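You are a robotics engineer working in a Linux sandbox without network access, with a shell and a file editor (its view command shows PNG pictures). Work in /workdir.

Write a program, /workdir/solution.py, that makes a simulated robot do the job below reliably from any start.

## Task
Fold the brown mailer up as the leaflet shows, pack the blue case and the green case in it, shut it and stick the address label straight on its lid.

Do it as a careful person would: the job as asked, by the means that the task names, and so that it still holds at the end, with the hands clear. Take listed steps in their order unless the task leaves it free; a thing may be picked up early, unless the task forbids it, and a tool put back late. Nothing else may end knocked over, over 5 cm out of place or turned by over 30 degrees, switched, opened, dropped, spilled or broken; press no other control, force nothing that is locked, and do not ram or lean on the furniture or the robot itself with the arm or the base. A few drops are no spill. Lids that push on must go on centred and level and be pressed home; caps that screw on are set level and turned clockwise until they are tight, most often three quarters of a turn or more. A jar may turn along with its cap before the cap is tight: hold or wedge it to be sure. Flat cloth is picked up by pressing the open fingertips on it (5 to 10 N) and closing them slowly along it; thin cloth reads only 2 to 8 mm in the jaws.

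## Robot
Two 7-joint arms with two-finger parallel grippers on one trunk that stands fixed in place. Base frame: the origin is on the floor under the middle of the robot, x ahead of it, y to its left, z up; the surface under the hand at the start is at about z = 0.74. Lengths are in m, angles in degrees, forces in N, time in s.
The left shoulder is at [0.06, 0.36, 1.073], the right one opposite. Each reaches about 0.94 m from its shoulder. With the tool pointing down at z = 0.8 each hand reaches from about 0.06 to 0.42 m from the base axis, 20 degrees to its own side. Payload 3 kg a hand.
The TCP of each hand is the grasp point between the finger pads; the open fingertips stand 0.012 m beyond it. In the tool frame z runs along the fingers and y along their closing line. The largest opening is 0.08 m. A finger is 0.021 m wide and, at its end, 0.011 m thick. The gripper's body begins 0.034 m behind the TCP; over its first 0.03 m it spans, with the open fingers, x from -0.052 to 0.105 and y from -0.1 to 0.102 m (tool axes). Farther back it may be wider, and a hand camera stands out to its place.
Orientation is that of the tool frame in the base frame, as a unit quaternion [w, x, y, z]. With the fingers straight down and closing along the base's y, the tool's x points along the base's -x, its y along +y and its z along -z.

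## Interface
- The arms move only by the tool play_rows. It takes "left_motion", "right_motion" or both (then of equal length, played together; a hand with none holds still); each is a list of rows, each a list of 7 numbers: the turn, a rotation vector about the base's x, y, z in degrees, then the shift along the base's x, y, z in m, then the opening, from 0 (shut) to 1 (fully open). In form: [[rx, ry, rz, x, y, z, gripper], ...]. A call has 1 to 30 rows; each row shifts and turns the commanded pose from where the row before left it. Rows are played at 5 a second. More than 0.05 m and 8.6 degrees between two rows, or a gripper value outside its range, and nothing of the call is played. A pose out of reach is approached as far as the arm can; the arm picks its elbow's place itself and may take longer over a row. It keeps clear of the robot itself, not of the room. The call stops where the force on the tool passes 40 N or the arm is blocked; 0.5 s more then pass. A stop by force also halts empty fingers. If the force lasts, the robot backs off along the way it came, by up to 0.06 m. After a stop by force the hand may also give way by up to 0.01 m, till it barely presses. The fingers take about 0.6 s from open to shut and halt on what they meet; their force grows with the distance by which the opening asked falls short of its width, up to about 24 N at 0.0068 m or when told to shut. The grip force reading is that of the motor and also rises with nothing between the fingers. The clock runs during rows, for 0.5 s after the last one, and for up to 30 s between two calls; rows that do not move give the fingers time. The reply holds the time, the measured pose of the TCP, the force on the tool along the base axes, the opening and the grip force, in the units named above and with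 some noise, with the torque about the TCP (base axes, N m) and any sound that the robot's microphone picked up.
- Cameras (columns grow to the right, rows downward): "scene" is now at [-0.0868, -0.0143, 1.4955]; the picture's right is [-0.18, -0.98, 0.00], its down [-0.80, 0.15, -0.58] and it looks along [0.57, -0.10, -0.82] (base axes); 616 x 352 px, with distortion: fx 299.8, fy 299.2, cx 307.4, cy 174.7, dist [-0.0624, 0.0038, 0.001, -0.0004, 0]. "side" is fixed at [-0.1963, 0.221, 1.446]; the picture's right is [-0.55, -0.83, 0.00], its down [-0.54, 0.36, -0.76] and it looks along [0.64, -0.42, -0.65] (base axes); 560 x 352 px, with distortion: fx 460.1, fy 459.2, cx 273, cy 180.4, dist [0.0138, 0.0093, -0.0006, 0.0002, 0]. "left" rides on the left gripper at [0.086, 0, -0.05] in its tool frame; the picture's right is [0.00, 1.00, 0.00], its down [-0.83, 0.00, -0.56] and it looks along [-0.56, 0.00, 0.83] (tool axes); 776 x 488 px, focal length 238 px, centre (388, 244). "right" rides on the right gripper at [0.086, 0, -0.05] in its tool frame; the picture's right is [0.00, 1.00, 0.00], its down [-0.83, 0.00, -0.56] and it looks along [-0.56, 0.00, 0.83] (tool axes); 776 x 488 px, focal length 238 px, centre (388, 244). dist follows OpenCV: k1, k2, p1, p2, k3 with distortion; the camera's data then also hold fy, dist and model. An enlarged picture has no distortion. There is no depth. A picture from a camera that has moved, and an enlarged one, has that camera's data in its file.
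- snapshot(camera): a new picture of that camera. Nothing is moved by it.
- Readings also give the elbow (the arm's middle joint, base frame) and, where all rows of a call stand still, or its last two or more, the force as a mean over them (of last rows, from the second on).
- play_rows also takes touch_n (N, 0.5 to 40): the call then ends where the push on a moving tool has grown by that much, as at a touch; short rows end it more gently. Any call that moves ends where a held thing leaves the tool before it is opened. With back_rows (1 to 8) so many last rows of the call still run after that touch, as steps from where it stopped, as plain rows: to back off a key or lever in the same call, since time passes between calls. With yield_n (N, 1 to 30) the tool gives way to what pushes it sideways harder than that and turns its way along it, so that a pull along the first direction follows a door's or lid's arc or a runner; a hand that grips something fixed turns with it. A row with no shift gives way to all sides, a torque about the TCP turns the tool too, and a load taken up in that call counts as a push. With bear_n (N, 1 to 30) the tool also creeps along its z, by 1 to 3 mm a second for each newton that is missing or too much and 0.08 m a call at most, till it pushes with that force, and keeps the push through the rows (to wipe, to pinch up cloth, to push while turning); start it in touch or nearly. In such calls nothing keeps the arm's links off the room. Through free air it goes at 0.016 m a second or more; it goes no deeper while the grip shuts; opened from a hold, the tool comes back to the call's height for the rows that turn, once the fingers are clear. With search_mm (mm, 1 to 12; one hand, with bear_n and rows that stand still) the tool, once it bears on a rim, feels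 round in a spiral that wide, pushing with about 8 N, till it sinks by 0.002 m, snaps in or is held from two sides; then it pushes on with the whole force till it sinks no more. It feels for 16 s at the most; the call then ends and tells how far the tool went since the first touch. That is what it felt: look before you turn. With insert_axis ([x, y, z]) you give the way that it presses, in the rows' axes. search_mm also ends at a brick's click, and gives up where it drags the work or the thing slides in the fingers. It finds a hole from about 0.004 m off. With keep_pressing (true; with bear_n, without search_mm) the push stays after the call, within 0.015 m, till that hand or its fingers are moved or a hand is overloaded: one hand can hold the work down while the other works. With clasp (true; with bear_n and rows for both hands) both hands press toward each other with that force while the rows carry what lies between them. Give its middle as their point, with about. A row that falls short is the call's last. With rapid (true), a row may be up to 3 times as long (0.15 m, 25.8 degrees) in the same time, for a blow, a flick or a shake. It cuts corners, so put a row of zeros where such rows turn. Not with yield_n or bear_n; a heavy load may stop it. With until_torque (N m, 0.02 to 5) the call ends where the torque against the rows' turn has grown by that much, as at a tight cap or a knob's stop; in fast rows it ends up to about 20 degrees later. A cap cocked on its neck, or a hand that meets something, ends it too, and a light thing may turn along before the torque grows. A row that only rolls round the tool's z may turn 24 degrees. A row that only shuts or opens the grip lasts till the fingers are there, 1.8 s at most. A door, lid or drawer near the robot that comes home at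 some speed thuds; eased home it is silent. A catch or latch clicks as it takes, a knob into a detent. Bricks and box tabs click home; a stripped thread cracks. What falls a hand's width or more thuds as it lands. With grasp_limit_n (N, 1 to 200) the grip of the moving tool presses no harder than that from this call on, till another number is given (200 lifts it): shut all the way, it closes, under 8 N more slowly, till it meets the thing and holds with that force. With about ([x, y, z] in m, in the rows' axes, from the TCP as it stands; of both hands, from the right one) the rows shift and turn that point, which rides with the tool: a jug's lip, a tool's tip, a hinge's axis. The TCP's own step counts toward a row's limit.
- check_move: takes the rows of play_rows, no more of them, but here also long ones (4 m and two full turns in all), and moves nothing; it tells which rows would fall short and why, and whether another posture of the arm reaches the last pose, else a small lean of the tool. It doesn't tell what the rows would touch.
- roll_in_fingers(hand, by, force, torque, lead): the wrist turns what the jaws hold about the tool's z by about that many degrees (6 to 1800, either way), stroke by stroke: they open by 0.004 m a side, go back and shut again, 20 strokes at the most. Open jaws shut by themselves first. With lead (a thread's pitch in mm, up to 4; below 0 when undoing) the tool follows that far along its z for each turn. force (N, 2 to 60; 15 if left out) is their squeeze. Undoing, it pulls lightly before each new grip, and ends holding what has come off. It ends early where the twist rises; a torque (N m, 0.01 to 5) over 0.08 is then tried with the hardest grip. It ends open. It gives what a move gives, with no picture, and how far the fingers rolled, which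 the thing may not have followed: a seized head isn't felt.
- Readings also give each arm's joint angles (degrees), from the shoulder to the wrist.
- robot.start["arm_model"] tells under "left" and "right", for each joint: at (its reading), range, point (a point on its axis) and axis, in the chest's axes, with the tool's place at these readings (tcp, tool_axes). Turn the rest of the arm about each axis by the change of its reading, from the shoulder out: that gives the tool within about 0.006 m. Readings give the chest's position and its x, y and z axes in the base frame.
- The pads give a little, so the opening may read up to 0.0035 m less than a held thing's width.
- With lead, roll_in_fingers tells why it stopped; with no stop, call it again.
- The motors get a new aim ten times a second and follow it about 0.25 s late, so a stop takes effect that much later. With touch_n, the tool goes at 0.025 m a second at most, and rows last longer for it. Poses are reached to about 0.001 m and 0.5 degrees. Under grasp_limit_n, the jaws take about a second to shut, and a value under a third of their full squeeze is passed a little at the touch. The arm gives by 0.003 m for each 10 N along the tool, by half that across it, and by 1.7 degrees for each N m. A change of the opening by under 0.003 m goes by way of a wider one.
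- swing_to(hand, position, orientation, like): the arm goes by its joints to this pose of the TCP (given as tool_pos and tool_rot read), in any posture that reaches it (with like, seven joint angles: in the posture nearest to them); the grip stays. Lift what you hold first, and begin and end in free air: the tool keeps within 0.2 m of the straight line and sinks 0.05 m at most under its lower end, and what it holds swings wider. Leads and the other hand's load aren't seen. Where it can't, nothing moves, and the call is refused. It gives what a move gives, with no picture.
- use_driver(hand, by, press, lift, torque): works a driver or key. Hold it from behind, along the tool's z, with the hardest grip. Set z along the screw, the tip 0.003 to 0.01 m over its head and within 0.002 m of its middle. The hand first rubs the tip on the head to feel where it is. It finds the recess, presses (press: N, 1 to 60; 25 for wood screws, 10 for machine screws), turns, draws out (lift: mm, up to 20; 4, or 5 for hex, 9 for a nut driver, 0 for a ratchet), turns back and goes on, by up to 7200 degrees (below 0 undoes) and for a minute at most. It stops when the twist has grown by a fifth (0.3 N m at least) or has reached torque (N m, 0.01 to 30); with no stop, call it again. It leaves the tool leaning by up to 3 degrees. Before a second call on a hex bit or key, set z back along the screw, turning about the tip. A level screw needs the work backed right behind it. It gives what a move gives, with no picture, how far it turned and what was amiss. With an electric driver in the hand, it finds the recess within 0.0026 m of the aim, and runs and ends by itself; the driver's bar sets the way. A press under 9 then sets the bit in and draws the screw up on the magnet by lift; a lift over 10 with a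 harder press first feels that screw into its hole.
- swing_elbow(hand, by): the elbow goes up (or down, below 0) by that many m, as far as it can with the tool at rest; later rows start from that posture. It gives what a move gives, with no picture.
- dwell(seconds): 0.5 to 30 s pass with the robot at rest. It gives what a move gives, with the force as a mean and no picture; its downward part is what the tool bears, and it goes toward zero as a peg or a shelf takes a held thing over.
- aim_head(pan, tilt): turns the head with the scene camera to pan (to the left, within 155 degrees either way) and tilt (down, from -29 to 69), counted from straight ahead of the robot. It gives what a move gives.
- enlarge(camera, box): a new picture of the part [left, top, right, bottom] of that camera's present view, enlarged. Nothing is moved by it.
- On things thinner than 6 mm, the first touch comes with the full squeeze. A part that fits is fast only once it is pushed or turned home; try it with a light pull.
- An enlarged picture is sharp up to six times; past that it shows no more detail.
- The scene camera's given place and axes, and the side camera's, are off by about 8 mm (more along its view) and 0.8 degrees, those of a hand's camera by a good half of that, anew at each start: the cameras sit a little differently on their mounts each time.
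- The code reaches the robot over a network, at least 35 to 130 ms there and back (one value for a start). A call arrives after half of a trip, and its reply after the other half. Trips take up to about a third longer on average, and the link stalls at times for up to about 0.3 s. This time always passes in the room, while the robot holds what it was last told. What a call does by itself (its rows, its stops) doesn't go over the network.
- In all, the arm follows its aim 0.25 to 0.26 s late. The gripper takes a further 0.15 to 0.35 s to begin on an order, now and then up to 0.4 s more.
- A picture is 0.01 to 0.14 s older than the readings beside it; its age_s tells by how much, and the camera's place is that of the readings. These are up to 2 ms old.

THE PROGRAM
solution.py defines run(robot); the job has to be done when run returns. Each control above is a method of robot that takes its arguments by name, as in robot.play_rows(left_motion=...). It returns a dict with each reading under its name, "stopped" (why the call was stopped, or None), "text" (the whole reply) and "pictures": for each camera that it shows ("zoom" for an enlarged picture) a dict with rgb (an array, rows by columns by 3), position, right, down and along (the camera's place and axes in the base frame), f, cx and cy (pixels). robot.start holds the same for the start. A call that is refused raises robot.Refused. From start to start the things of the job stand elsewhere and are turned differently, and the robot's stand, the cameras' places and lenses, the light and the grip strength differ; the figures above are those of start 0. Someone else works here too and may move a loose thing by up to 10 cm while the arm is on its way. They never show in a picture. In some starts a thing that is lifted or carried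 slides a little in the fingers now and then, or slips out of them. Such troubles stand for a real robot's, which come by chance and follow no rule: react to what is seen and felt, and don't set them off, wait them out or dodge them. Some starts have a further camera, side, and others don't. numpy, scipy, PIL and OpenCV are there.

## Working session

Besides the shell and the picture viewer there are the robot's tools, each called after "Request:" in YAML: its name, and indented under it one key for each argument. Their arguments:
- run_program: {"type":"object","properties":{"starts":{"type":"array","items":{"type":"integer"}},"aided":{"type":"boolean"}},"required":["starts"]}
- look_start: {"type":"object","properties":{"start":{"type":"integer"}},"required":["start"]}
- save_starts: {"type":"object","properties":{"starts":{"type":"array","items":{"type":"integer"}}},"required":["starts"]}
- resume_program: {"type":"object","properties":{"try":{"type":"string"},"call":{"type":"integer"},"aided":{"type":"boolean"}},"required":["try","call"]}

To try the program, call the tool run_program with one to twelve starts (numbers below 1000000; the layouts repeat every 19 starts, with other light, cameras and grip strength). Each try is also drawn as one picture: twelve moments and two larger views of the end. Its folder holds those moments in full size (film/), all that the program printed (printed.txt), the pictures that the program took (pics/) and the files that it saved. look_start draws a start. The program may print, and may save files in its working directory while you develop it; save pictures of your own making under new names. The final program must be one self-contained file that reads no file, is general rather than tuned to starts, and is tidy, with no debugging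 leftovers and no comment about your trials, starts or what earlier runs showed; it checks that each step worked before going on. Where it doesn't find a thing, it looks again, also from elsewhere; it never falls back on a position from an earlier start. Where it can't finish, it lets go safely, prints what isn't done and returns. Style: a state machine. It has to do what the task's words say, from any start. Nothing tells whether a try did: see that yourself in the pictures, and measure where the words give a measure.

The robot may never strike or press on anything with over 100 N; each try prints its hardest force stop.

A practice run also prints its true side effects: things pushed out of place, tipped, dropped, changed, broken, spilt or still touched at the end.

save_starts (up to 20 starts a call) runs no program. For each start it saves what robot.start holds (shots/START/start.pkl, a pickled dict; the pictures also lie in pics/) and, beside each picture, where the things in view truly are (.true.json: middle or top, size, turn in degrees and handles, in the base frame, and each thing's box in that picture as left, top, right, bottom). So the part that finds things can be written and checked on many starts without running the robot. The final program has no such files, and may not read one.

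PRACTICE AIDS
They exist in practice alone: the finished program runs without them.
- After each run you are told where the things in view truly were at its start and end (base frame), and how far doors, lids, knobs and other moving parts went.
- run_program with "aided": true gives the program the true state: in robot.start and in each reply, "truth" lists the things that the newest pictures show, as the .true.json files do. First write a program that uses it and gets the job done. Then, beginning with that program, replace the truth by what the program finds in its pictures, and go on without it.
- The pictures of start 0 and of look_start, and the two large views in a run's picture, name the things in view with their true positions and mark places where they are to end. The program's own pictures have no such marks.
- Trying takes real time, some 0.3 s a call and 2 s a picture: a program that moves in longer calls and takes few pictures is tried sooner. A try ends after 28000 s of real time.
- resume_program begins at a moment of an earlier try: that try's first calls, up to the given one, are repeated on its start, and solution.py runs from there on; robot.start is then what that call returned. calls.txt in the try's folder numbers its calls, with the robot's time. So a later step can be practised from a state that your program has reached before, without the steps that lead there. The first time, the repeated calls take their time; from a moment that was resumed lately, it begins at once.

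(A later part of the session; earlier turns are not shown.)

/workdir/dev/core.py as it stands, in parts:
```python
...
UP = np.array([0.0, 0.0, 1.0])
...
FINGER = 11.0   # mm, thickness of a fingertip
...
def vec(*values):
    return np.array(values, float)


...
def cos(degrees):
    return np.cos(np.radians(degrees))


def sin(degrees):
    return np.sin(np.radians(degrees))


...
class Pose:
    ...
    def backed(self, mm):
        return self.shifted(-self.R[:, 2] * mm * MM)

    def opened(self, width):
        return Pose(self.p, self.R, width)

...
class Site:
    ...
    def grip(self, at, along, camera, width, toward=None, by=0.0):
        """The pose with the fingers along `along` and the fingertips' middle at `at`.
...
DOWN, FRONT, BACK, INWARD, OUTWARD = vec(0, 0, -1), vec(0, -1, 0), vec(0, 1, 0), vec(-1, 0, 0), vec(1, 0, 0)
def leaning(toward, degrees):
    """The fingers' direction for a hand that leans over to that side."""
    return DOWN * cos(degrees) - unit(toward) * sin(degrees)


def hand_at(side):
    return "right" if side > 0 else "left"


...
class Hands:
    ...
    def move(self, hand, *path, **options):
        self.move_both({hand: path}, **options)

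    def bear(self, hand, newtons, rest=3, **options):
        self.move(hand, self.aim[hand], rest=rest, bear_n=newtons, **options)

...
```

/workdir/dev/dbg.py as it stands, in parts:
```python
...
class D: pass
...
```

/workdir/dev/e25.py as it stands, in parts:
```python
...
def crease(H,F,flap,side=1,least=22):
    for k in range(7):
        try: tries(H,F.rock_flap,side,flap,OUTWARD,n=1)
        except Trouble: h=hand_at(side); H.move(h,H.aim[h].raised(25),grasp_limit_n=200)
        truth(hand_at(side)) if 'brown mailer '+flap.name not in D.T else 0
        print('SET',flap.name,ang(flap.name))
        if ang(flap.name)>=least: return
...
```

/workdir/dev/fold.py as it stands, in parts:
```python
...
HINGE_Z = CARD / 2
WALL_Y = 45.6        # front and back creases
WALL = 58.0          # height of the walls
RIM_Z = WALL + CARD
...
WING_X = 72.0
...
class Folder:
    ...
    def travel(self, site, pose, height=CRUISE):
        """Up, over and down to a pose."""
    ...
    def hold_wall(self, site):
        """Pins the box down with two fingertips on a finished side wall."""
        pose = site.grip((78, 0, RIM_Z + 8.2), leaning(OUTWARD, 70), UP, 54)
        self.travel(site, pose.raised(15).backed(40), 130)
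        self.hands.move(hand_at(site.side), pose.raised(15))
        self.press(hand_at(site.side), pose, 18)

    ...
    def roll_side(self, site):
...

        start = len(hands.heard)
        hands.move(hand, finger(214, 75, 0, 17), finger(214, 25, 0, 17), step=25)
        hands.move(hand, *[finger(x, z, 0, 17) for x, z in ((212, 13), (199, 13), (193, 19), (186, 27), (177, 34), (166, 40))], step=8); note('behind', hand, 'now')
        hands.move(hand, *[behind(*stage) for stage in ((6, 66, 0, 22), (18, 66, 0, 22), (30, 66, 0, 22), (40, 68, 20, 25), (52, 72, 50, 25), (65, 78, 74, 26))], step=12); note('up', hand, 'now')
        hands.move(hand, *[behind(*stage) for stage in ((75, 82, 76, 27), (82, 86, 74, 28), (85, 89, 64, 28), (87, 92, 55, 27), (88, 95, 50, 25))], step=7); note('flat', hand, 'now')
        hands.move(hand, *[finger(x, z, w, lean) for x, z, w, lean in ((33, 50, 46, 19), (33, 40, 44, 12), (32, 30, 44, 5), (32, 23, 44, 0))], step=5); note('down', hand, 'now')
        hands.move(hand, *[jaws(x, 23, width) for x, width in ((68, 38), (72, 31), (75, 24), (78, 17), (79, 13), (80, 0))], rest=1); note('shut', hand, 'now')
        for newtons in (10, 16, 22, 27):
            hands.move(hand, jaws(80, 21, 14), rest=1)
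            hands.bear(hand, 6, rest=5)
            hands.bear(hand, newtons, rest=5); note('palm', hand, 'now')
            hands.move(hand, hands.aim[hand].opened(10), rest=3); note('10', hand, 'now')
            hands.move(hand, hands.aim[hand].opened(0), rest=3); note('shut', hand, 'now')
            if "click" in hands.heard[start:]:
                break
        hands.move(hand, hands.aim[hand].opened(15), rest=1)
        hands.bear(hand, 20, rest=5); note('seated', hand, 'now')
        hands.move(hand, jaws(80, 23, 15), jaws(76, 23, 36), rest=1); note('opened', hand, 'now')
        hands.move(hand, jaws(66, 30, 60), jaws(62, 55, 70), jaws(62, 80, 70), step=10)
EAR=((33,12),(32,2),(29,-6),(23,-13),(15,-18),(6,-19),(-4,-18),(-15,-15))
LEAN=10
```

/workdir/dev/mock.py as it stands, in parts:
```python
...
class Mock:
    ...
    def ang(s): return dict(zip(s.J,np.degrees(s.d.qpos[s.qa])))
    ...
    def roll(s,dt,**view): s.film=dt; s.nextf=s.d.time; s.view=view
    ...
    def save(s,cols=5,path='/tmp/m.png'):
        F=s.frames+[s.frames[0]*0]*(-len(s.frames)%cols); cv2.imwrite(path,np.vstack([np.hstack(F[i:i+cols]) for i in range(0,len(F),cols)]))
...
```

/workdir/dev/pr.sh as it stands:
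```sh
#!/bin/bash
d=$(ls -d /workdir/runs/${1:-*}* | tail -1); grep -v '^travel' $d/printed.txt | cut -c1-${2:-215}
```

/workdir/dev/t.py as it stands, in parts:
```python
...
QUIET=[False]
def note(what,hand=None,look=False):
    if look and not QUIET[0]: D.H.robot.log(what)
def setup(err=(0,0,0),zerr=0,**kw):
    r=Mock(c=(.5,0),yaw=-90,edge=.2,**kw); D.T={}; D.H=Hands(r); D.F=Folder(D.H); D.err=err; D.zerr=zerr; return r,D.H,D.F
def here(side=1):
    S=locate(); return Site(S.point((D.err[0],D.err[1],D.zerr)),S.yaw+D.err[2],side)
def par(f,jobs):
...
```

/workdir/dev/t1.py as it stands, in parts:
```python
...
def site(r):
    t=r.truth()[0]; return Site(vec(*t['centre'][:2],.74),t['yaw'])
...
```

```bash
cd /workdir; dev/pr.sh 051_start8 210 | grep -v -E "^(met|lifted|86|behind|up) "
```

```text
RAISE    t=256 l p[-156.7  -19.2   84.2] e[-0.6  0.8 -1.8] F[-0.7 -0.7 -0.4] T[-1.  1.  3.] w59.4  | riw=1 rbe=65 liw=5 lwt=30 rfe=86 lfe=93 lbe=88 @[0. 0. 2.] -1 0
flat     t=266 l p[-76.2  -6.3  59.4] e[-1.6 -0.3  0.4] F[-1.2  1.6  1.4] T[ 3.1 -2.9  1. ] w49.7  | lwt=79 rwt=-1 low=92 liw=16 lfe=99 riw=1 lbe=95 rbe=65 rfe=86 @[0. 0. 2.] -0 0
down     t=269 l p[-65.6  -6.   34.9] e[-0.6  0.  -0.1] F[ 1.4 -0.2  1.4] T[ 3.1 -1.9 -3. ] w44.2  | liw=57 low=89 rwt=-1 lfe=93 lwt=83 riw=1 lbe=89 rbe=65 fw=78 rfe=86 @[0. 0. 2.] -0 0
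shut     t=272 l p[-79.9  -5.3  34.6] e[ 0.1  0.7 -0.4] F[ 0.7  1.2 -0.5] T[-4.  -1.2 -2. ] w8.4  | liw=112 low=90 lfe=89 lwt=68 riw=1 lbe=89 rbe=65 rfe=86 fw=78 @[-0.  1.  2.] -0 0
palm     t=277 l p[-79.3  -3.8  27.6] e[0.7 2.2 3.2] F[ 0.3 -2.1 10.7] T[-21.1   2.    3. ] w13.5  | low=90 liw=106 lfe=89 rwt=-1 lwt=71 riw=1 lbe=89 rbe=65 rfe=86 fw=78 @[-0.  1.  1.] -0 0
LEFT TOOL row 4
10       t=280 l p[-81.   -4.4  27.1] e[-1.   1.6  2.7] F[-3.6  1.5  6.3] T[ 0.2 -5.  -8. ] w10.0 ['stopped in row 4 (left hand): the held thing left the tool; the commanded pose is now the measured oneclock: 2
shut     t=282 l p[-81.4  -4.4  27. ] e[-1.4  1.6  2.6] F[-4.8  0.6  7.7] T[ -6.8  -4.3 -11. ] w8.9  | low=90 liw=103 lfe=89 rwt=-1 lwt=77 riw=1 lbe=89 rbe=65 rfe=86 fw=78 @[-0.  1.  2.] -0 0
palm     t=287 l p[-78.4  -6.1  24.4] e[ 1.6 -0.1  5.1] F[-1.7 -1.7 16.9] T[-37.8  -5.7  -2. ] w13.9 ['heard: click'] | liw=98 low=90 lfe=90 rwt=-1 lwt=81 riw=1 lbe=89 rbe=65 rfe=86 fw=78 @[-0.  1.  1.] -0 0
10       t=289 l p[-79.4  -5.1  24.8] e[0.6 0.9 5.5] F[-6.4 -2.2 16.9] T[-66.3   5.    4. ] w10.9  | low=90 liw=98 lfe=90 rwt=-1 lwt=81 riw=1 lbe=89 rbe=65 rfe=86 fw=79 @[1. 2. 1.] -0 0
shut     t=291 l p[-80.   -4.7  25.3] e[0.  1.3 6. ] F[-7.3  0.5 15.9] T[-27.8  -4.3 -10. ] w8.9  | low=90 liw=98 lfe=89 rwt=-1 lwt=82 riw=1 lbe=89 rbe=65 rfe=86 fw=79 @[1. 2. 1.] -0 0
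seated   t=295 l p[-77.9  -5.   25.6] e[2.1 1.  7.1] F[-5.2 -6.6 23.6] T[-32.2 -18.5 -23. ] w14.7  | low=90 liw=97 lfe=91 rwt=-1 lwt=82 riw=1 lbe=89 rbe=65 rfe=86 fw=79 @[1. 2. 1.] -0 0
opened   t=297 l p[-76.   -4.9  32.8] e[ 0.   1.1 -2.2] F[ 0.4 -0.2  0. ] T[-0.9 -2.   0. ] w35.5  | liw=99 low=89 lfe=89 rwt=-1 lwt=81 riw=1 lbe=89 rbe=65 rfe=86 fw=79 @[1. 2. 2.] -0 0
ROLL     t=299 l p[-62.3  -4.1  90.3] e[-0.3  1.9 -1.7] F[0.9 0.9 0.5] T[-3.1  2.9 -2. ] w69.5  | rwt=-1 lwt=81 riw=1 liw=99 low=89 rbe=65 lfe=89 lbe=89 rfe=86 @[1. 2. 2.] -0 0
hold     t=315 l p[-89.9  -1.   37.6] e[-0.6 -1.  -0.3] F[-0.2 -0.1 -1.1] T[-0.1  1.   0. ] w53.7 
RAISE    t=340 r p[157.4 -18.1  84.6] e[-0.4  1.9 -3. ] F[-0.2  0.5 -0.7] T[ 0.2 -2.   2. ] w59.8  | low=89 liw=99 lfe=89 lwt=81 lbe=89 rfe=86 rbe=64 @[1. 0. 1.] -0 0
RAISE    t=362 r p[158.4 -21.   85. ] e[ 1.3 -1.  -0. ] F[0.5 0.4 0.5] T[-2.  -0.2  1. ] w60.2  | low=89 liw=99 lfe=89 lwt=81 lbe=89 riw=3 rwt=30 rfe=86 rbe=64 @[1. 0. 1.] -0 0
flat     t=372 r p[76.5 -5.8 60.5] e[1.9 0.2 1.5] F[ 1.6 -0.3  2.4] T[-3.7  7.7  4. ] w49.4  | rwt=82 low=89 liw=99 row=90 riw=12 lfe=89 lwt=81 rfe=90 lbe=89 rbe=90 @[-2.  1.  1.] 1 0
down     t=375 r p[65.8 -6.6 35.9] e[ 0.8 -0.6  0.9] F[-0.3  0.7  1.5] T[-1.4  4.9  1. ] w43.9  | riw=53 low=89 row=89 rfe=89 liw=99 rwt=85 lfe=89 lwt=81 rbe=89 lbe=89 fw=79 @[3. 3. 1.] 1 0
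shut     t=378 r p[82.6 -7.9 35.8] e[ 2.6 -1.9  0.8] F[0.2 0.7 2.7] T[-3.1  0.7  0. ] w8.6  | riw=110 row=90 rfe=89 low=89 rwt=70 liw=99 lfe=89 lwt=81 rbe=89 lbe=89 fw=79 @[1. 3. 1.] -0 0
palm     t=384 r p[80.7 -5.8 26.4] e[0.7 0.2 2.2] F[-1.2  1.4  7.4] T[-8.9 10.3  1. ] w14.1  | row=89 riw=102 rfe=89 low=89 liw=99 lfe=89 rwt=72 lwt=81 rbe=89 lbe=89 fw=79 @[3. 4. 1.] -0 0
LEFT TOOL row 3
10       t=386 r p[80.7 -6.  27.3] e[ 0.7 -0.   3.1] F[ 2.6 -1.3  7.5] T[11.6  5.  -1. ] w9.7 ['stopped in row 3 (right hand): the held thing left the tool; the commanded pose is now the measured oneclock: 386.
shut     t=388 r p[80.4 -5.9 27.3] e[0.4 0.1 3.1] F[-0.  -0.8  6.7] T[-9.4  4.2  2. ] w8.7  | row=90 riw=102 low=89 rfe=89 liw=99 lfe=89 rwt=78 lwt=81 rbe=89 lbe=89 fw=79 @[1. 4. 1.] -0 0
palm     t=393 r p[80.5 -3.9 25.3] e[0.5 2.1 4.1] F[ 1.6 -1.4 13.6] T[29.7  4.5 -4. ] w13.7 ['heard: click'] | riw=97 row=90 low=89 rfe=90 liw=99 lfe=89 rwt=82 lwt=81 rbe=89 lbe=89 fw=79 @[2. 4. 1.] -0 0
LEFT TOOL row 4
10       t=396 r p[80.2 -5.1 25.5] e[0.2 0.9 4.3] F[ 2.9  0.4 14.2] T[-38.6   5.8   5. ] w10.4 ['stopped in row 4 (right hand): the held thing left the tool; the commanded pose is now the measured oneclock: 395
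shut     t=398 r p[80.  -5.  25.5] e[-0.   1.   4.3] F[ 3.1 -0.8 17.1] T[-15.7   7.7   5. ] w8.5  | row=90 riw=97 low=89 rfe=89 liw=99 lfe=89 rwt=84 lwt=80 rbe=89 lbe=89 fw=79 @[-0.  5.  1.] 1 0
seated   t=402 r p[79.1 -5.2 24.7] e[-0.9  0.8  6.4] F[ 2.2 -4.5 21.5] T[-37.2  13.   12. ] w14.9  | row=90 riw=96 low=89 rfe=90 liw=99 lfe=89 rwt=83 lwt=80 rbe=89 lbe=89 fw=80 @[-0.  5.  1.] -0 0
opened   t=404 r p[76.8 -5.5 35.2] e[0.8 0.5 0.2] F[ 0.1 -0.9 -0.1] T[1.  0.1 1. ] w35.7  | riw=96 row=89 low=89 rfe=89 liw=99 rwt=83 lfe=89 lwt=80 rbe=89 lbe=89 fw=80 @[-0.  5.  1.] -0 0
ROLL     t=406 r p[62.1 -5.6 90.3] e[ 0.1  0.4 -1.7] F[-0.   0.1 -1. ] T[-2.7 -3.2  1. ] w69.5  | low=89 liw=99 lfe=89 lwt=80 rwt=83 lbe=89 riw=96 row=89 rfe=89 rbe=89 @[-0.  5.  1.] -0 0
END      t=408 r p[62.1 -5.1 89.9] e[ 0.1  0.9 -2.1] F[-0.9  1.2 -0.8] T[-1.1  0.9  2. ] w69.5  | rwt=83 riw=96 row=89 rfe=89 lwt=80 low=89 rbe=89 lfe=89 liw=99 lbe=89 @[-0.  5.  1.] -0 0
```

```bash
cd /workdir/dev
cat mock.py t.py t7.py t9.py kin.py g.py
```

```text
"""Offline mock: blank with plastic creases + two floating compliant hands, robot-like API."""
import numpy as np, mujoco, cv2, ast
from scipy.spatial.transform import Rotation as Rot
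A=np.array
def arc(cx,cy,r,a0,a1,n=4): return [(cx+r*np.cos(a),cy+r*np.sin(a)) for a in np.radians(np.linspace(a0,a1,n))]
def rect(x0,x1,y0,y1): return [(x0,y0),(x1,y0),(x1,y1),(x0,y1)]
P={}  # name: parent, pivot, axis, polys, crease length
P['base']=(None,None,None,[rect(-74.5,74.5,-45.6,45.6)]+[[(s*x,y) for x,y in q] for s in(1,-1) for q in(rect(74.5,83.2,11,45.6),rect(74.5,83.2,-45.6,-11),rect(79.5,83.2,-11,11))],0)
P['fw']=('base',(0,-45.6),(-1,0),[rect(-80,-11,-103.5,-45.6),rect(11,80,-103.5,-45.6),rect(-11,11,-93,-45.6)],160)
P['bw']=('base',(0,45.6),(1,0),[rect(-80,80,45.6,103.6)],160)
P['lid']=('bw',(0,103.6),(1,0),[rect(-72,72,103.6,191.2)],144)
P['tuck']=('lid',(0,191.2),(1,0),[[(-67.5,191.2),(67.5,191.2)]+arc(47.5,222,20,0,90)+arc(-47.5,222,20,90,180)],135)
for s,n in((1,'r'),(-1,'l')):
    m=lambda q:[(s*x,y) for x,y in q]
    ear=[(80,49),(121,49),(121,86),(97,101.5),(80,101.5)]
    P[n+'fe']=('fw',(s*80,-75),(0,-s),[m([(x,-y) for x,y in ear])],52)
    P[n+'be']=('bw',(s*80,75),(0,-s),[m(ear)],52)
    P[n+'ow']=('base',(s*83.2,0),(0,-s),[m(rect(83.2,141.3,-46.5,46.5))],91)
    P[n+'wt']=(n+'ow',(s*141.3,0),(0,-s),[m(rect(141.3,148,-42.5,42.5))],85)
    P[n+'iw']=(n+'wt',(s*148,0),(0,-s),[m([(148,-42.3),(204.5,-39.5),(204.5,39.5),(148,42.3)]),m(rect(204.5,207.5,-9,9))],85)
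    P[n+'w']=('lid',(s*72,145),(0,-s),[m([(72,106),(88,111),(103,121),(114,132),(121,143),(121,167),(72,184)])],78)
FULL={'fw':'front wall','bw':'back wall','lid':'lid','tuck':'tuck flap'}
for n,w in(('r','right'),('l','left')): FULL.update({n+'fe':w+' front ear',n+'be':w+' back ear',n+'ow':w+' outer wall',n+'wt':w+' wall top',n+'iw':w+' inner wall',n+'w':w+' lid wing'})
SETX=[0,14,21,31,40,58,88,113,132,141,147,180,400]; SETY=[0,0,4,10,15.5,27,44.5,59,72,78,83,104,320]
MX=[0,6,12,21,40,88,147,400]; MY=[0,.042,.065,.095,.135,.185,.23,.26]
def vs(v): return ' '.join('%.6f'%x for x in np.ravel(v))
def build(c,yaw,edge,cases):
    meshes=[]
    def mesh(v): meshes.append('<mesh name="m%d" vertex="%s"/>'%(len(meshes),vs(A(v)/1000))); return 'm%d'%(len(meshes)-1)
    def panel(n):
        par,piv,ax,polys,L=P[n]
        s='<body name="%s" %s>'%(n,'pos="%f %f 0.7415" euler="0 0 %f"'%(c[0],c[1],yaw) if par is None else '')
        s+='<joint type="free" damping="0.00002"/>' if par is None else '<joint name="%s" pos="%s" axis="%s" armature="0.00001" damping="%f" range="-170 178"/>'%(n,vs(A([*piv,0])/1000),vs([*ax,0]),L*1e-5)
        for i,q in enumerate(polys): s+='<geom name="%s.%d" type="mesh" mesh="%s" density="150" friction="0.45" rgba=".8 .6 .38 1"/>'%(n,i,mesh([(x,y,z) for x,y in q for z in(-1.5,1.5)]))
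        if n=='base': s+='<site name="rslot" pos=".0765 0 0" size=".001"/><site name="lslot" pos="-.0765 0 0" size=".001"/>'
        if n[1:]=='iw': s+='<site name="%s" pos="%f 0 0" size=".001"/>'%(n,.206 if n[0]=='r' else -.206)
        return s+''.join(panel(k) for k in P if P[k][0]==n)+'</body>'
    def hand(h,y):
        g=lambda n,v,col,mu=.85:'<body gravcomp="1"><geom name="%s.%s" type="mesh" mesh="%s" mass=".001" priority="1" friction="%f .004" condim="4" rgba="%s 1" contype="%d" conaffinity="%d"/></body>'%(h,n,mesh(v),mu,col,2 if h=='left' else 4,5 if h=='left' else 3)
        box=lambda x,y,z:[(a,b,c_) for a in x for b in y for c_ in z]
        s='<body name="%s" pos="0.45 %f 1.02" quat="0 0 1 0" gravcomp="1"><joint type="free"/><inertial pos="0 0 0" mass="3" diaginertia=".03 .03 .03"/>'%(h,y)
        s+=g('body',[(a*t,b*w,z) for t,w,z in((14,98,-34),(20,102,-40),(23,102,-60),(27,100,-85),(27,80,-110)) for a in(1,-1) for b in(1,-1)],'.9 .9 .9',.6)
        s+=g('block',box((-52,-20),(-13,13),(-46,-83)),'.6 .6 .9',.6)
        Rc=Rot.from_euler('y',-34,degrees=True).as_matrix()
        s+=g('cam',A(box((-12.5,12.5),(-12.5,12.5),(-12.5,12.5)))@Rc.T+[95,0,-67],'.9 .3 .3',.6)
        s+=g('stick',[(x,b,z+d) for x,z in((30,-97),(85,-72)) for b in(-6,6) for d in(-5,5)],'.5 .3 .3',.6)
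        s+=g('link7',[(x,y_,z) for x,y_ in arc(0,0,45,0,330,12) for z in(-110,-260)],'.8 .8 .8',.6)
        for k in(1,-1):
            s+='<body name="%s%d" gravcomp="1"><joint name="%s%d" type="slide" axis="0 %d 0" range="0 .04" damping="60" armature=".5"/><inertial pos="0 0 0" mass=".05" diaginertia="1e-5 1e-5 1e-5"/>'%(h,k,h,k,k)
            s+=g('fin%d'%k,[(a*t,k*y_,z) for t,ys,z in((8.75,(1.2,11),12),(10.5,(1.5,25),-23),(10.5,(1.5,26),-36)) for a in(1,-1) for y_ in ys],'.35 .35 .35')
            s+=g('pad%d'%k,box((-8.5,8.5),(0,8*k),(-6,11.2)),'.15 .15 .15')+'</body>'
        return s+'</body>'
    body=panel('base')+hand('left',.25)+hand('right',-.3)
    for i,(x,y,a) in enumerate(cases): body+='<body name="case%d" pos="%f %f .748" euler="0 0 %f"><freejoint/><geom name="case%d." type="box" size=".049 .026 .008" mass=".05" friction=".45" rgba="%s 1"/></body>'%(i,x,y,a,i,('.2 .3 .9','.2 .8 .4')[i])
    ex=''.join('<exclude body1="%s1" body2="%s-1"/>'%(h,h) for h in('left','right'))+'<exclude body1="row" body2="riw"/><exclude body1="low" body2="liw"/>'*0
    eq=''.join('<joint joint1="%s1" joint2="%s-1" solref=".004 1" solimp=".999 .9999 .001"/>'%(h,h) for h in('left','right'))
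    eq+=''.join('<connect site1="%siw" site2="%sslot" active="false" solref=".01 1"/>'%(n,n) for n in 'rl')
    return mujoco.MjModel.from_xml_string('''<mujoco><option timestep="0.002" integrator="implicitfast" cone="elliptic" impratio="100"/>
<default><geom solref=".005 1" solimp=".98 .995 .001"/></default><asset>%s</asset><worldbody>
<geom name="table." type="box" size=".4 .9 .02" pos="%f 0 .72" priority="1" friction=".3" rgba=".55 .62 .66 1"/>%s</worldbody><contact>%s</contact><equality>%s</equality></mujoco>'''%(''.join(meshes),edge+.4,body,ex,eq))
class Mock:
    class Refused(Exception): pass
    def __init__(s,c=(.5,0),yaw=-90,edge=.35,cases=(),law='plateau',seed=0,sets=None,gain=1,dahl=1.):
        s.m=m=build(c,yaw,edge,cases); s.d=d=mujoco.MjData(m); s.rng=np.random.default_rng(seed); s.law=law; s.nc=len(cases)
        s.J=[n for n in P if n!='base']; s.jid=A([m.joint(n).id for n in s.J]); s.qa=m.jnt_qposadr[s.jid]; s.L=A([P[n][4] for n in s.J])/160*gain
        s.peak=np.zeros(len(s.J))+14.; s.rest=np.zeros(len(s.J)); s.latch={'r':False,'l':False}
        for n,v in (sets or {}).items():
            i=s.J.index(n); s.rest[i]=v; s.peak[i]=max(14,np.interp(abs(v),SETY[1:],SETX[1:])); d.qpos[s.qa[i]]=np.radians(v)
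        s.dahl=np.sign(s.rest)*dahl; s.th=np.degrees(d.qpos[s.qa])
        s.H={}
        for h in('left','right'):
            b=m.body(h); da=m.jnt_dofadr[b.jntadr[0]]; m.dof_damping[da:da+3]=170; m.dof_damping[da+3:da+6]=2
            f=[m.joint(h+k).id for k in('1','-1')]; d.qpos[m.jnt_qposadr[f]]=.04
            s.H[h]=dict(b=b.id,da=da,qa=m.jnt_qposadr[b.jntadr[0]],fq=m.jnt_qposadr[f],fd=m.jnt_dofadr[f],g=1.,lim=24.,keep=False,F=np.zeros(3),T=np.zeros(3),gf=0,off=np.zeros(3))
        for h,H in s.H.items(): H['p'],H['R']=s.pose(h); H['ap'],H['aR']=s.pose(h)
        s.frames=[]; s.film=0; s.touch={}; s.sounds=[]; s.hi=np.zeros(len(s.J)); s.view=dict(); s.maxF=0
        s.step(.3); s.start=s.reply(None); s.start['arm_model']=ast.literal_eval(open('/workdir/runs/002_start4/printed.txt').read().split('\n')[1]); s.start['pictures']={}
    def pose(s,h): b=s.H[h]['b']; return s.d.xpos[b].copy(),s.d.xmat[b].reshape(3,3).copy()
    def creases(s):
        th=np.degrees(s.d.qpos[s.qa]); s.hi=np.maximum(s.hi,th)
        s.peak=np.maximum(s.peak,abs(th)); e=s.peak-np.interp(s.peak,SETX,SETY)
        s.rest=np.clip(s.rest,th-e,th+e)
        band=.5+.1*abs(s.rest); s.dahl=np.clip(s.dahl-(th-s.th)/2.5,-1,1); s.th=th
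        k=np.interp(s.peak,MX,MY)/(e+2*band)
        s.m.jnt_stiffness[s.jid]=k*s.L*57.3; s.m.qpos_spring[s.qa]=np.radians(s.rest+band*(s.dahl-np.sign(s.rest)))
        for i,n in enumerate('rl'):
            if not s.latch[n] and th[s.J.index(n+'iw')]>50 and np.linalg.norm(s.d.site_xpos[s.m.site(n+'iw').id]-s.d.site_xpos[s.m.site(n+'slot').id])<.003: s.latch[n]=True; s.sounds.append('a click'); s.d.eq_active[2+i]=1
    def step(s,T,fn=None):
        m,d=s.m,s.d; n=max(1,int(round(T/.008))); e=np.zeros(3); q=np.zeros(4); q2=np.zeros(4)
        for i in range(n):
            if fn: fn((i+1)/n)
            for h,H in s.H.items():
                p,R=s.pose(h); H['ap']+=(H['p']-H['ap'])*.06; mujoco.mju_mat2Quat(q,(H['R']@H['aR'].T).ravel()); mujoco.mju_quat2Vel(e,q,1)
                mujoco.mju_axisAngle2Quat(q2,e/(np.linalg.norm(e)+1e-12),np.linalg.norm(e)*.06); M=np.zeros(9); mujoco.mju_quat2Mat(M,q2); H['aR']=M.reshape(3,3)@H['aR']
                mujoco.mju_mat2Quat(q,(H['aR']@R.T).ravel()); mujoco.mju_quat2Vel(e,q,1)
                F=2600*(H['ap']+H['off']-p); Tq=34*e; d.xfrc_applied[H['b']]=[*F,*Tq]; v=d.qvel[H['da']:H['da']+6]
                H['F']=H['F']*.8+.2*(170*v[:3]-F); H['T']=H['T']*.8+.2*(2*R@v[3:]-Tq)
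                w=d.qpos[H['fq']].sum(); H['gf']=np.clip((H['g']*.08-w)*3500,-H['lim'],24); d.qfrc_applied[H['fd']]=H['gf']; m.dof_damping[H['fd']]=300
            s.creases()
            mujoco.mj_step(m,d,4)
            if i%5==0:
                f=np.zeros(6)
                for j in range(d.ncon):
                    a,b=sorted([m.geom(int(g)).name for g in d.contact[j].geom],key=lambda x:not x.startswith(('left','right')))
                    if a.startswith(('left','right')):
                        mujoco.mj_contactForce(m,d,j,f); k=a[0].upper()+a.split('.')[1][:3]+'-'+(b if b.startswith(('left','right')) else b.split('.')[0]); s.touch[k]=max(s.touch.get(k,0),f[0])
            if s.film and d.time>=s.nextf: s.nextf+=s.film; s.shot()
    def ang(s): return dict(zip(s.J,np.degrees(s.d.qpos[s.qa])))
    def truth(s):
        b=s.m.body('base').id; R=s.d.xmat[b].reshape(3,3)
        T=[dict(name='brown mailer',centre=s.d.xpos[b].tolist(),yaw=np.degrees(np.arctan2(R[1,0],R[0,0])),tilt=np.degrees(np.arccos(min(1,R[2,2]))),exact=True)]
        for i in range(s.nc):
            b=s.m.body('case%d'%i).id; R=s.d.xmat[b].reshape(3,3); T.append(dict(name='case',centre=s.d.xpos[b].tolist(),yaw=np.degrees(np.arctan2(R[1,0],R[0,0]))))
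        return T+[dict(name='brown mailer '+FULL[n],now=a) for n,a in s.ang().items()]
    def reply(s,stopped):
        r=dict(clock=round(s.d.time,1),stopped=stopped,text='\n'.join('sound: '+x for x in s.sounds),truth=s.truth(),pictures={}); s.sounds=[]
        r['chest position']=[0,0,1.0723]; r['chest axes']=np.eye(3).tolist()
        for h,H in s.H.items():
            p,R=s.pose(h); q=Rot.from_matrix(R).as_quat()
            r.update({h+'_tool_pos':p-H['off'],h+'_tool_rot':[q[3],*q[:3]],h+'_force':H['F'].copy(),h+'_ft_torque':H['T'].copy(),h+'_gripper_width':s.d.qpos[H['fq']].sum(),h+'_gripper_force':abs(H['gf']),h+'_joint angles':H.get('q',[-30,0,0,120,0,50,0])})
        return r
    def reset(s,h): H=s.H[h]; H['p'],H['R']=s.pose(h); H['p']=H['p']-H['off']; H['keep']=False
    def play_rows(s,left_motion=None,right_motion=None,touch_n=None,bear_n=None,keep_pressing=False,grasp_limit_n=None,rapid=False,insert_axis=None):
        rows={h:A(v,float) for h,v in(('left',left_motion),('right',right_motion)) if v is not None}; N=len(next(iter(rows.values()))); assert N<=30; stop=None
        for h,v in rows.items():
            assert (np.linalg.norm(v[:,:3],axis=1)<=8.6).all() and (np.linalg.norm(v[:,3:6],axis=1)<=.05).all() and (v[:,6]>=0).all() and (v[:,6]<=1).all()
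            if s.H[h]['keep']: s.reset(h)
            if grasp_limit_n: s.H[h]['lim']=min(24,grasp_limit_n)
        F0={h:s.H[h]['F'].copy() for h in rows}
        for i in range(N):
            T=max(.2,max(np.linalg.norm(v[i,3:6]) for v in rows.values())/.025) if touch_n else .2
            for h,v in rows.items():
                if not v[i,:6].any() and abs(v[i,6]-s.H[h]['g'])>.04: T=max(T,.9)
            n=int(round(T/.04))
            for k in range(n):
                for h,v in rows.items():
                    H=s.H[h]; H['p']=H['p']+v[i,3:6]/n; H['R']=Rot.from_rotvec(v[i,:3]/n,degrees=True).as_matrix()@H['R']; H['g']=v[i,6]
                    if bear_n: z=H['R'][:,2] if insert_axis is None else A(insert_axis); H['p']=H['p']+z*(.016 if -H['F']@z<.4 and not v[i,:6].any() else np.clip((bear_n+H['F']@z)*.001,-.02,.02))*.04
                    if touch_n and np.linalg.norm(H['F']-F0[h])>touch_n: stop='touch'
                for H in s.H.values():
                    s.maxF=max(s.maxF,np.linalg.norm(H['F']))
                    if np.linalg.norm(H['F'])>40: stop='force'
                if stop: break
                s.step(.04)
            if stop: break
        if stop:
            for h in s.H:
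                if stop=='force' or not s.H[h]['keep']: s.reset(h)
        s.step(.5); r=s.reply(stop)
        if bear_n:
            for h in rows:
                if keep_pressing: s.H[h]['keep']=True
        return r
    def dwell(s,seconds): s.step(seconds); return s.reply(None)
    def swing_to(s,hand,position,orientation,like=None):
        H=s.H[hand]; H['q']=like; s.d.qpos[H['qa']:H['qa']+7]=[*position,*orientation]; mujoco.mj_forward(s.m,s.d); H['p'],H['R']=s.pose(hand); H['ap'],H['aR']=s.pose(hand); H['keep']=False; s.step(.1); return s.reply(None)
    def snapshot(s,camera): return dict(truth=s.truth(),pictures={},text='',stopped=None)
    enlarge=lambda s,camera,box:s.snapshot(camera)
    def log(s,t=''):
        a=s.ang(); T=s.truth()[0]
        print('%-10s t=%.0f'%(t,s.d.time),' '.join('%s=%.0f%s'%(n,a[n],'(%.0f)'%h if h>a[n]+6 else '') for n,h in zip(s.J,s.hi) if abs(a[n])>1.5 or h>8),'| at %.1f %.1f z%.1f yaw%.1f tilt%.0f'%(*(A(T['centre'])*1000-[500,0,741.5]),T['yaw']+90,T['tilt']),'latch' *sum(s.latch.values()),'|',' '.join('%s:%.0f'%kv for kv in s.touch.items() if kv[1]>.15))
        s.touch={}; s.hi=np.degrees(s.d.qpos[s.qa])
    def roll(s,dt,**view): s.film=dt; s.nextf=s.d.time; s.view=view
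    def shot(s,**kw):
        v=dict(az=-25,el=25,at=(.52,0,.81),size=.42,W=300,Hh=230); v.update(s.view); v.update(kw); W,Hh=v['W'],v['Hh']
        az,el=np.radians([v['az'],v['el']]); f=A([np.cos(el)*np.cos(az),-np.cos(el)*np.sin(az),-np.sin(el)]); r=np.cross(f,[0,0,1]); r/=np.linalg.norm(r); dn=np.cross(f,r); D=1.5
        u,w=np.meshgrid((np.arange(W)-W/2)/W*v['size']/D,(np.arange(Hh)-Hh/2)/W*v['size']/D); V=(f+u[...,None]*r+w[...,None]*dn).reshape(-1,3); V/=np.linalg.norm(V,axis=1)[:,None]
        g=np.zeros(len(V),np.int32); dist=np.zeros(len(V)); nr=np.zeros(len(V)*3)
        mujoco.mj_multiRay(s.m,s.d,A(v['at'])-D*f,V.ravel(),None,1,-1,g,dist,nr,len(V),5)
        sh=.45+.55*abs(nr.reshape(-1,3)@A([-.5,.3,.81])); im=(s.m.geom_rgba[g,2::-1]*sh[:,None]*255*(g>=0)[:,None]).reshape(Hh,W,3); bid=s.m.geom_bodyid[g].reshape(Hh,W)
        im[1:][bid[1:]!=bid[:-1]]*=.4; im[:,1:][bid[:,1:]!=bid[:,:-1]]*=.4; im=im.astype('u1').copy(); cv2.putText(im,'%.1f'%s.d.time,(2,12),0,.45,(0,255,255),1); s.frames.append(im)
    def save(s,cols=5,path='/tmp/m.png'):
        F=s.frames+[s.frames[0]*0]*(-len(s.frames)%cols); cv2.imwrite(path,np.vstack([np.hstack(F[i:i+cols]) for i in range(0,len(F),cols)]))
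if __name__=='__main__':
    import time
    t=time.time(); r=Mock(sets=dict(fw=80,bw=80,rfe=90,rbe=90,riw=20)); r.step(1); print(time.time()-t); r.log(); t=time.time(); r.shot(size=.8); r.shot(az=60); print(time.time()-t); r.save(2)
"""harness: exec library + mock; call setup(...)"""
import sys; sys.path.insert(0,'/workdir/dev')
from mock import Mock
exec(''.join(open('/workdir/dev/'+f).read() for f in('core.py','kin.py','fold.py','dbg.py')))
QUIET=[False]
def note(what,hand=None,look=False):
    if look and not QUIET[0]: D.H.robot.log(what)
def setup(err=(0,0,0),zerr=0,**kw):
    r=Mock(c=(.5,0),yaw=-90,edge=.2,**kw); D.T={}; D.H=Hands(r); D.F=Folder(D.H); D.err=err; D.zerr=zerr; return r,D.H,D.F
def here(side=1):
    S=locate(); return Site(S.point((D.err[0],D.err[1],D.zerr)),S.yaw+D.err[2],side)
def par(f,jobs):
    import multiprocessing as mp,io,contextlib
    global _w
    def _w(j):
        o=io.StringIO()
        with contextlib.redirect_stdout(o):
            try: f(*j)
            except Trouble as e: print('TROUBLE',e); D.H.robot.log('x')
        return '%s %s'%(j,o.getvalue())
    with mp.Pool(2) as p:
        for s in p.imap(_w,jobs): print(s,end='',flush=True)
exec(open('/workdir/dev/t.py').read())
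import re
def f(err,film=False):
    r,H,F=setup(err,sets=dict(fw=80,bw=74,lid=11,rfe=87,lfe=87,rbe=88,lbe=88,tuck=-13)); QUIET[0]=not film
    F.hold_flap(here(-1)); r.touch={}; r.hi[:]=0
    log=r.log
    def short(t):
        import io,contextlib; o=io.StringIO()
        with contextlib.redirect_stdout(o): log(t)
        print(re.sub(r' (tuck|lid|[lr][fb]e|fw|bw)=\S+','',o.getvalue()),end='')
    r.log=short
    if film: r.roll(.6,az=0,el=0,size=.3,at=(.5,-.12,.83)); r.nextf+=float(sys.argv[2]) if len(sys.argv)>2 else 13
    try: F.raise_side(here()); F.roll_side(here()); r.log('end')
    finally:
        if r.frames: r.frames=r.frames[:24]; r.save(6)
par(f,eval(sys.argv[1]))
exec(open('/workdir/dev/t.py').read())
def f(err,n,film=False):
    r,H,F=setup(err); QUIET[0]=not film
    F.hold_base(here(-1)); r.touch={}; r.hi[:]=0
    F.raise_flap(here(),FRONT_WALL,OUTWARD,n); r.log('fw')
    F.raise_flap(here(),TUCK_FLAP,OUTWARD,n); r.log('tuck')
    F.let_go(here(-1)); F.hold_flap(here(-1))
    F.fold_back_wall(here()); r.log('bw')
    if film: r.roll(.7,az=-90,el=0,size=.4,at=(.5,0,.85)); 
    F.fold_front_wall(here()); r.log('fw')
    if r.frames: r.frames=r.frames[:18]; r.save(6)
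par(f,eval(sys.argv[1]))


class Arm:
    """Kinematics of one arm, used to choose postures with the elbow up and the joints off their limits."""

    EASY = np.radians([0, 0, 25, 110, 0, 70, -45])

    def __init__(self, hand, model, reply):
        self.bulge = 1 if hand == "right" else -1
        chest, axes = np.array(reply["chest position"]), np.array(reply["chest axes"]).T
        self.at = np.radians(model["at"])
        self.low, self.high = np.radians(model["range"]).T
        self.points = chest + np.array(model["point"]) @ axes.T
        self.axes = np.array([unit(axes @ axis) for axis in model["axis"]])
        self.tcp = chest + axes @ model["tcp"]
        self.tool = Rotation.from_matrix(axes @ np.array(model["tool_axes"]).T).as_matrix()

    def chain(self, q):
        """The joints' points and axes, the TCP and the tool's axes at these angles."""
        R, shift, points, axes = np.eye(3), np.zeros(3), [], []
        for point, axis, step in zip(self.points, self.axes, Rotation.from_rotvec(self.axes * (q - self.at)[:, None]).as_matrix()):
            points.append(R @ point + shift)
            axes.append(R @ axis)
            shift = shift + R @ (point - step @ point)
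            R = R @ step
        return np.array(points), np.array(axes), R @ self.tcp + shift, R @ self.tool

    def solve(self, pose, seed):
        """Returns (cost, joint angles) of a comfortable posture near `seed`; the cost is infinite out of reach."""
        weights = np.diag([0.15, 0.1, 0.6, 0, 0.25, 0.1, 0.15])
        margin = np.radians(25)

        def residuals(q):
            points, _, tcp, R = self.chain(q)
            crowded = np.maximum(0, margin - np.minimum(q - self.low, self.high - q))
            return np.r_[(tcp - pose.p) * 300, np.radians(turn_between(pose.R, R)) * 60, weights @ (q - self.EASY), 3 * crowded]

        def slopes(q):
            points, axes, tcp, _ = self.chain(q)
            crowded = 1.0 * (self.high - q < margin) - 1.0 * (q - self.low < margin)
            return np.vstack([np.cross(axes, tcp - points).T * 300, axes.T * 60, weights, 3 * np.diag(crowded)])

        fit = least_squares(residuals, np.clip(seed, self.low + 0.02, self.high - 0.02), slopes,
                            bounds=(self.low + 0.01, self.high - 0.01), max_nfev=60, ftol=1e-4)
        return (fit.cost if np.linalg.norm(fit.fun[:6]) < 0.5 else np.inf), fit.x

    def balls(self, q):
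        """Spheres (centres, radii) that cover the arm from its elbow to its hand."""
        points, axes, tcp, R = self.chain(q)
        wrist = points[5] - axes[5] * ((points[5] - points[4]) @ axes[5])
        forearm = axes[4] * np.sign(axes[4] @ (wrist - points[3]))
        bulge = axes[5] * self.bulge
        links = [(points[3] - 0.06 * axes[3], points[3] + 0.06 * axes[3], 0.06), (wrist - 0.33 * forearm, wrist - 0.2 * forearm, 0.06),
                 (wrist - 0.2 * forearm + 0.07 * bulge, wrist + 0.085 * bulge, 0.045), (wrist + 0.06 * bulge, wrist, 0.052),
                 (wrist, tcp + R @ (0, 0, -0.21), 0.052), (tcp + R @ (0, 0, -0.25), tcp + R @ (0, 0, -0.13), 0.045),
                 (tcp + R @ (0, -0.078, -0.07), tcp + R @ (0, 0.078, -0.07), 0.035), (tcp + R @ (-0.038, 0, -0.065), tcp + R @ (0.095, 0, -0.067), 0.02)]
        return np.vstack([np.linspace(a, b, 7) for a, b, _ in links]), np.repeat([radius for _, _, radius in links], 7)

    def gap(self, q, other, other_q):
        """The least distance to the other arm, in mm."""
        (centres, radii), (others, other_radii) = self.balls(q), other.balls(other_q)
        return (np.linalg.norm(centres[:, None] - others, axis=2) - radii[:, None] - other_radii).min() / MM

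    def posture(self, pose):
        seeds = (np.radians([20, 20, 0, 110, 0, 55, roll]) for roll in (-140, -45, 60))
        return min((self.solve(pose, seed) for seed in seeds), key=lambda found: found[0])
exec(''.join(open('/workdir/dev/'+f).read() for f in('core.py','kin.py','fold.py','dbg.py')))
rep={'chest position':[0,0,1.0723],'chest axes':np.eye(3).tolist()}
A={h:Arm(h,MODEL[h],rep) for h in HANDS}
NAMES='elbow forearm bulge wristcap link6 link7 body cam'.split()
def gap(pl,pr,ql=None,qr=None):
    ql=A['left'].posture(pl)[1] if ql is None else ql; qr=A['right'].posture(pr)[1] if qr is None else qr
    (c,r),(o,s)=A['left'].balls(ql),A['right'].balls(qr); d=(np.linalg.norm(c[:,None]-o,axis=2)-r[:,None]-s)*1000
    i,j=np.unravel_index(d.argmin(),d.shape); return '%.0f %s/%s'%(d.min(),NAMES[i//7],NAMES[j//7])
```

```bash
cd /workdir/dev; python - <<'E'
s=open('mock.py').read()
s=s.replace("sets=None,gain=1,dahl=1.):","sets=None,gain=1,dahl=1.,now=None):")
s=s.replace("        s.dahl=np.sign(s.rest)*dahl;","        for n,v in (now or {}).items(): d.qpos[s.qa[s.J.index(n)]]=np.radians(v)\n        s.dahl=np.sign(s.rest)*dahl;")
s=s.replace("""'<body name="case%d" pos="%f %f .748" euler="0 0 %f"><freejoint/>""","""'<body name="case%d" pos="%f %f %f" euler="0 0 %f"><freejoint/>""").replace("for i,(x,y,a) in enumerate(cases)","for i,(x,y,z,a) in enumerate(cases)").replace("%(i,x,y,a,i,","%(i,x,y,z,a,i,")
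open('mock.py','w').write(s)
s=open('t.py').read()
s+='''
import io,contextlib,re
def boxed(err=(0,0,0),packed=False,cases=(),**sets):
    S=dict(fw=74,bw=72,lid=8,tuck=-8,rfe=88,lfe=88,rbe=88,lbe=88,row=47,low=47,rwt=47,lwt=47,riw=58,liw=58); S.update(sets)
    r,H,F=setup(err,sets=S,now=dict(fw=84,row=89.5,low=89.5,rwt=90,lwt=90,riw=90.5,liw=90.5),cases=[(.504,0,.7512,-90),(.504,0,.7674,-90)] if packed else cases)
    log=r.log
    def short(t):
        o=io.StringIO()
        with contextlib.redirect_stdout(o): log(t)
        print(re.sub(r' ([lr]([fb]e|ow|wt|iw))=\\S+|latch','',o.getvalue()),end='')
    r.log=short; return r,H,F
def shape(): return D.H.robot.ang()
'''
open('t.py','w').write(s)
s=open('fold.py').read()
s=s.replace("pose = site.grip((78, 0, RIM_Z + 8.2), leaning(OUTWARD, 70), UP, 54)","pose = site.grip((69, -4, RIM_Z + 8.5), leaning(OUTWARD, 70) * cos(8) + BACK * sin(8), leaning(INWARD, 160), 50)")
a=s.index("        for newtons in (10, 16, 22, 27):")
b=s.index("        hands.move(hand, jaws(80, 23, 15), jaws(76, 23, 36)")
s=s[:a]+'''        for newtons in (14, 20, 24, 24):
            hands.move(hand, jaws(80, 20, 14), rest=1)
            hands.bear(hand, 6, rest=4)
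            hands.bear(hand, newtons, rest=4); note('palm', hand)
            hands.move(hand, hands.aim[hand].opened(9.5), rest=2, patience=1)
            hands.move(hand, hands.aim[hand].opened(14), rest=1)
            hands.bear(hand, 23, rest=6); note('seated', hand)
            if "click" in hands.heard[start:]:
                break
'''+s[b:]
s=s.replace("EAR=((33",'''
    def fold_wing(self, site, crease, slope):
        """Sweeps a wing of the lid round with one finger, then squeezes it flat on the lid."""
        hands, hand = self.hands, hand_at(site.side)
        along, rest = leaning(OUTWARD, 67), crease[0] + 50 * cos(slope)

        def finger(x, y):
            return site.grip((WING_X + x, y, 104), along, UP, 56, FRONT, (56 + FINGER) / 2)

        def jaws(x, y, width):
            return site.grip((WING_X + x, y, 104), along, UP, width)

        start = finger(38, rest + 24)
        self.travel(site, start.backed(45), 170)
        hands.move(hand, start)
        hands.move(hand, finger(38, 50), *[finger(x, y) for x, y in WING[:3]], step=9); note('pushed', hand, 'now')
        hands.move(hand, *[finger(x, y) for x, y in WING[3:]], step=7); note('swept', hand, 'now')
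        hands.move(hand, *[jaws(-26, y, width) for y, width in ((50, 42), (47, 28), (45, 14), (45, 0))], rest=3); note('squeezed', hand, 'now')
        hands.move(hand, *[jaws(x, y, width) for x, y, width in ((-26, 42, 26), (-22, 38, 48), (-10, 32, 70), (10, 32, 76))], step=6)
        hands.move(hand, hands.aim[hand].backed(65))
WING=((38,30),(37,12),(33,0),(22,-4),(8,-2),(-8,4),(-19,14),(-26,22))
EAR=((33''')
open('fold.py','w').write(s)
E
cat > t12.py <<'E'
exec(open('/workdir/dev/t.py').read())
def lid():
    a=shape(); return vec(WALL_Y+WALL*cos(a['bw']),HINGE_Z+WALL*sin(a['bw'])),a['bw']+a['lid']
def f(err,film=False):
    r,H,F=boxed(err); QUIET[0]=False
    F.hold_wall(here(-1)); r.log('hold')
    if film: r.roll(.55,az=0,el=89,size=.3,at=(.54,-.08,.83)); r.nextf+=2.5
    try: F.fold_wing(here(),*lid()); r.log('end')
    finally:
        if r.frames: r.frames=r.frames[:20]; r.save(5)
par(f,eval(sys.argv[1]))
E
time python t12.py "[((0,0,0),True)]"
```

```text
((0, 0, 0), True) hold       t=9 fw=84 bw=71 lid=8 tuck=-8(0) | at -0.0 -0.1 z0.1 yaw-0.0 tilt0  | Lbod-lw:2 Lfin-lwt:18
pushed     t=16 fw=85 bw=71 lid=17 tuck=-8 rw=21 | at -23.8 15.1 z0.1 yaw-18.8 tilt0  | Lbod-lw:1 Lfin-lwt:20 Rfin-rw:1
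swept      t=19 fw=85 bw=71 lid=5(18) tuck=-8 rw=139 | at -15.7 9.7 z0.9 yaw-12.5 tilt1  | Rfin-rw:6 Lfin-lwt:21 Rpad-rw:7
squeezed   t=21 fw=85 bw=71 lid=21 tuck=-8 rw=177 | at -9.9 5.7 z0.1 yaw-7.8 tilt0  | Rfin-rw:3 Rpad-rw:11 Lfin-lwt:20 Rpad-lid:21 Rfin-lid:5
end        t=25 fw=86 bw=70 lid=7(21) tuck=-8 rw=102(177) | at -9.9 5.7 z0.1 yaw-7.8 tilt0  | Rpad-lid:7 Rpad-rw:6 Lfin-lwt:18
real	0m23.492s
user	0m21.901s
sys	0m0.439s
```

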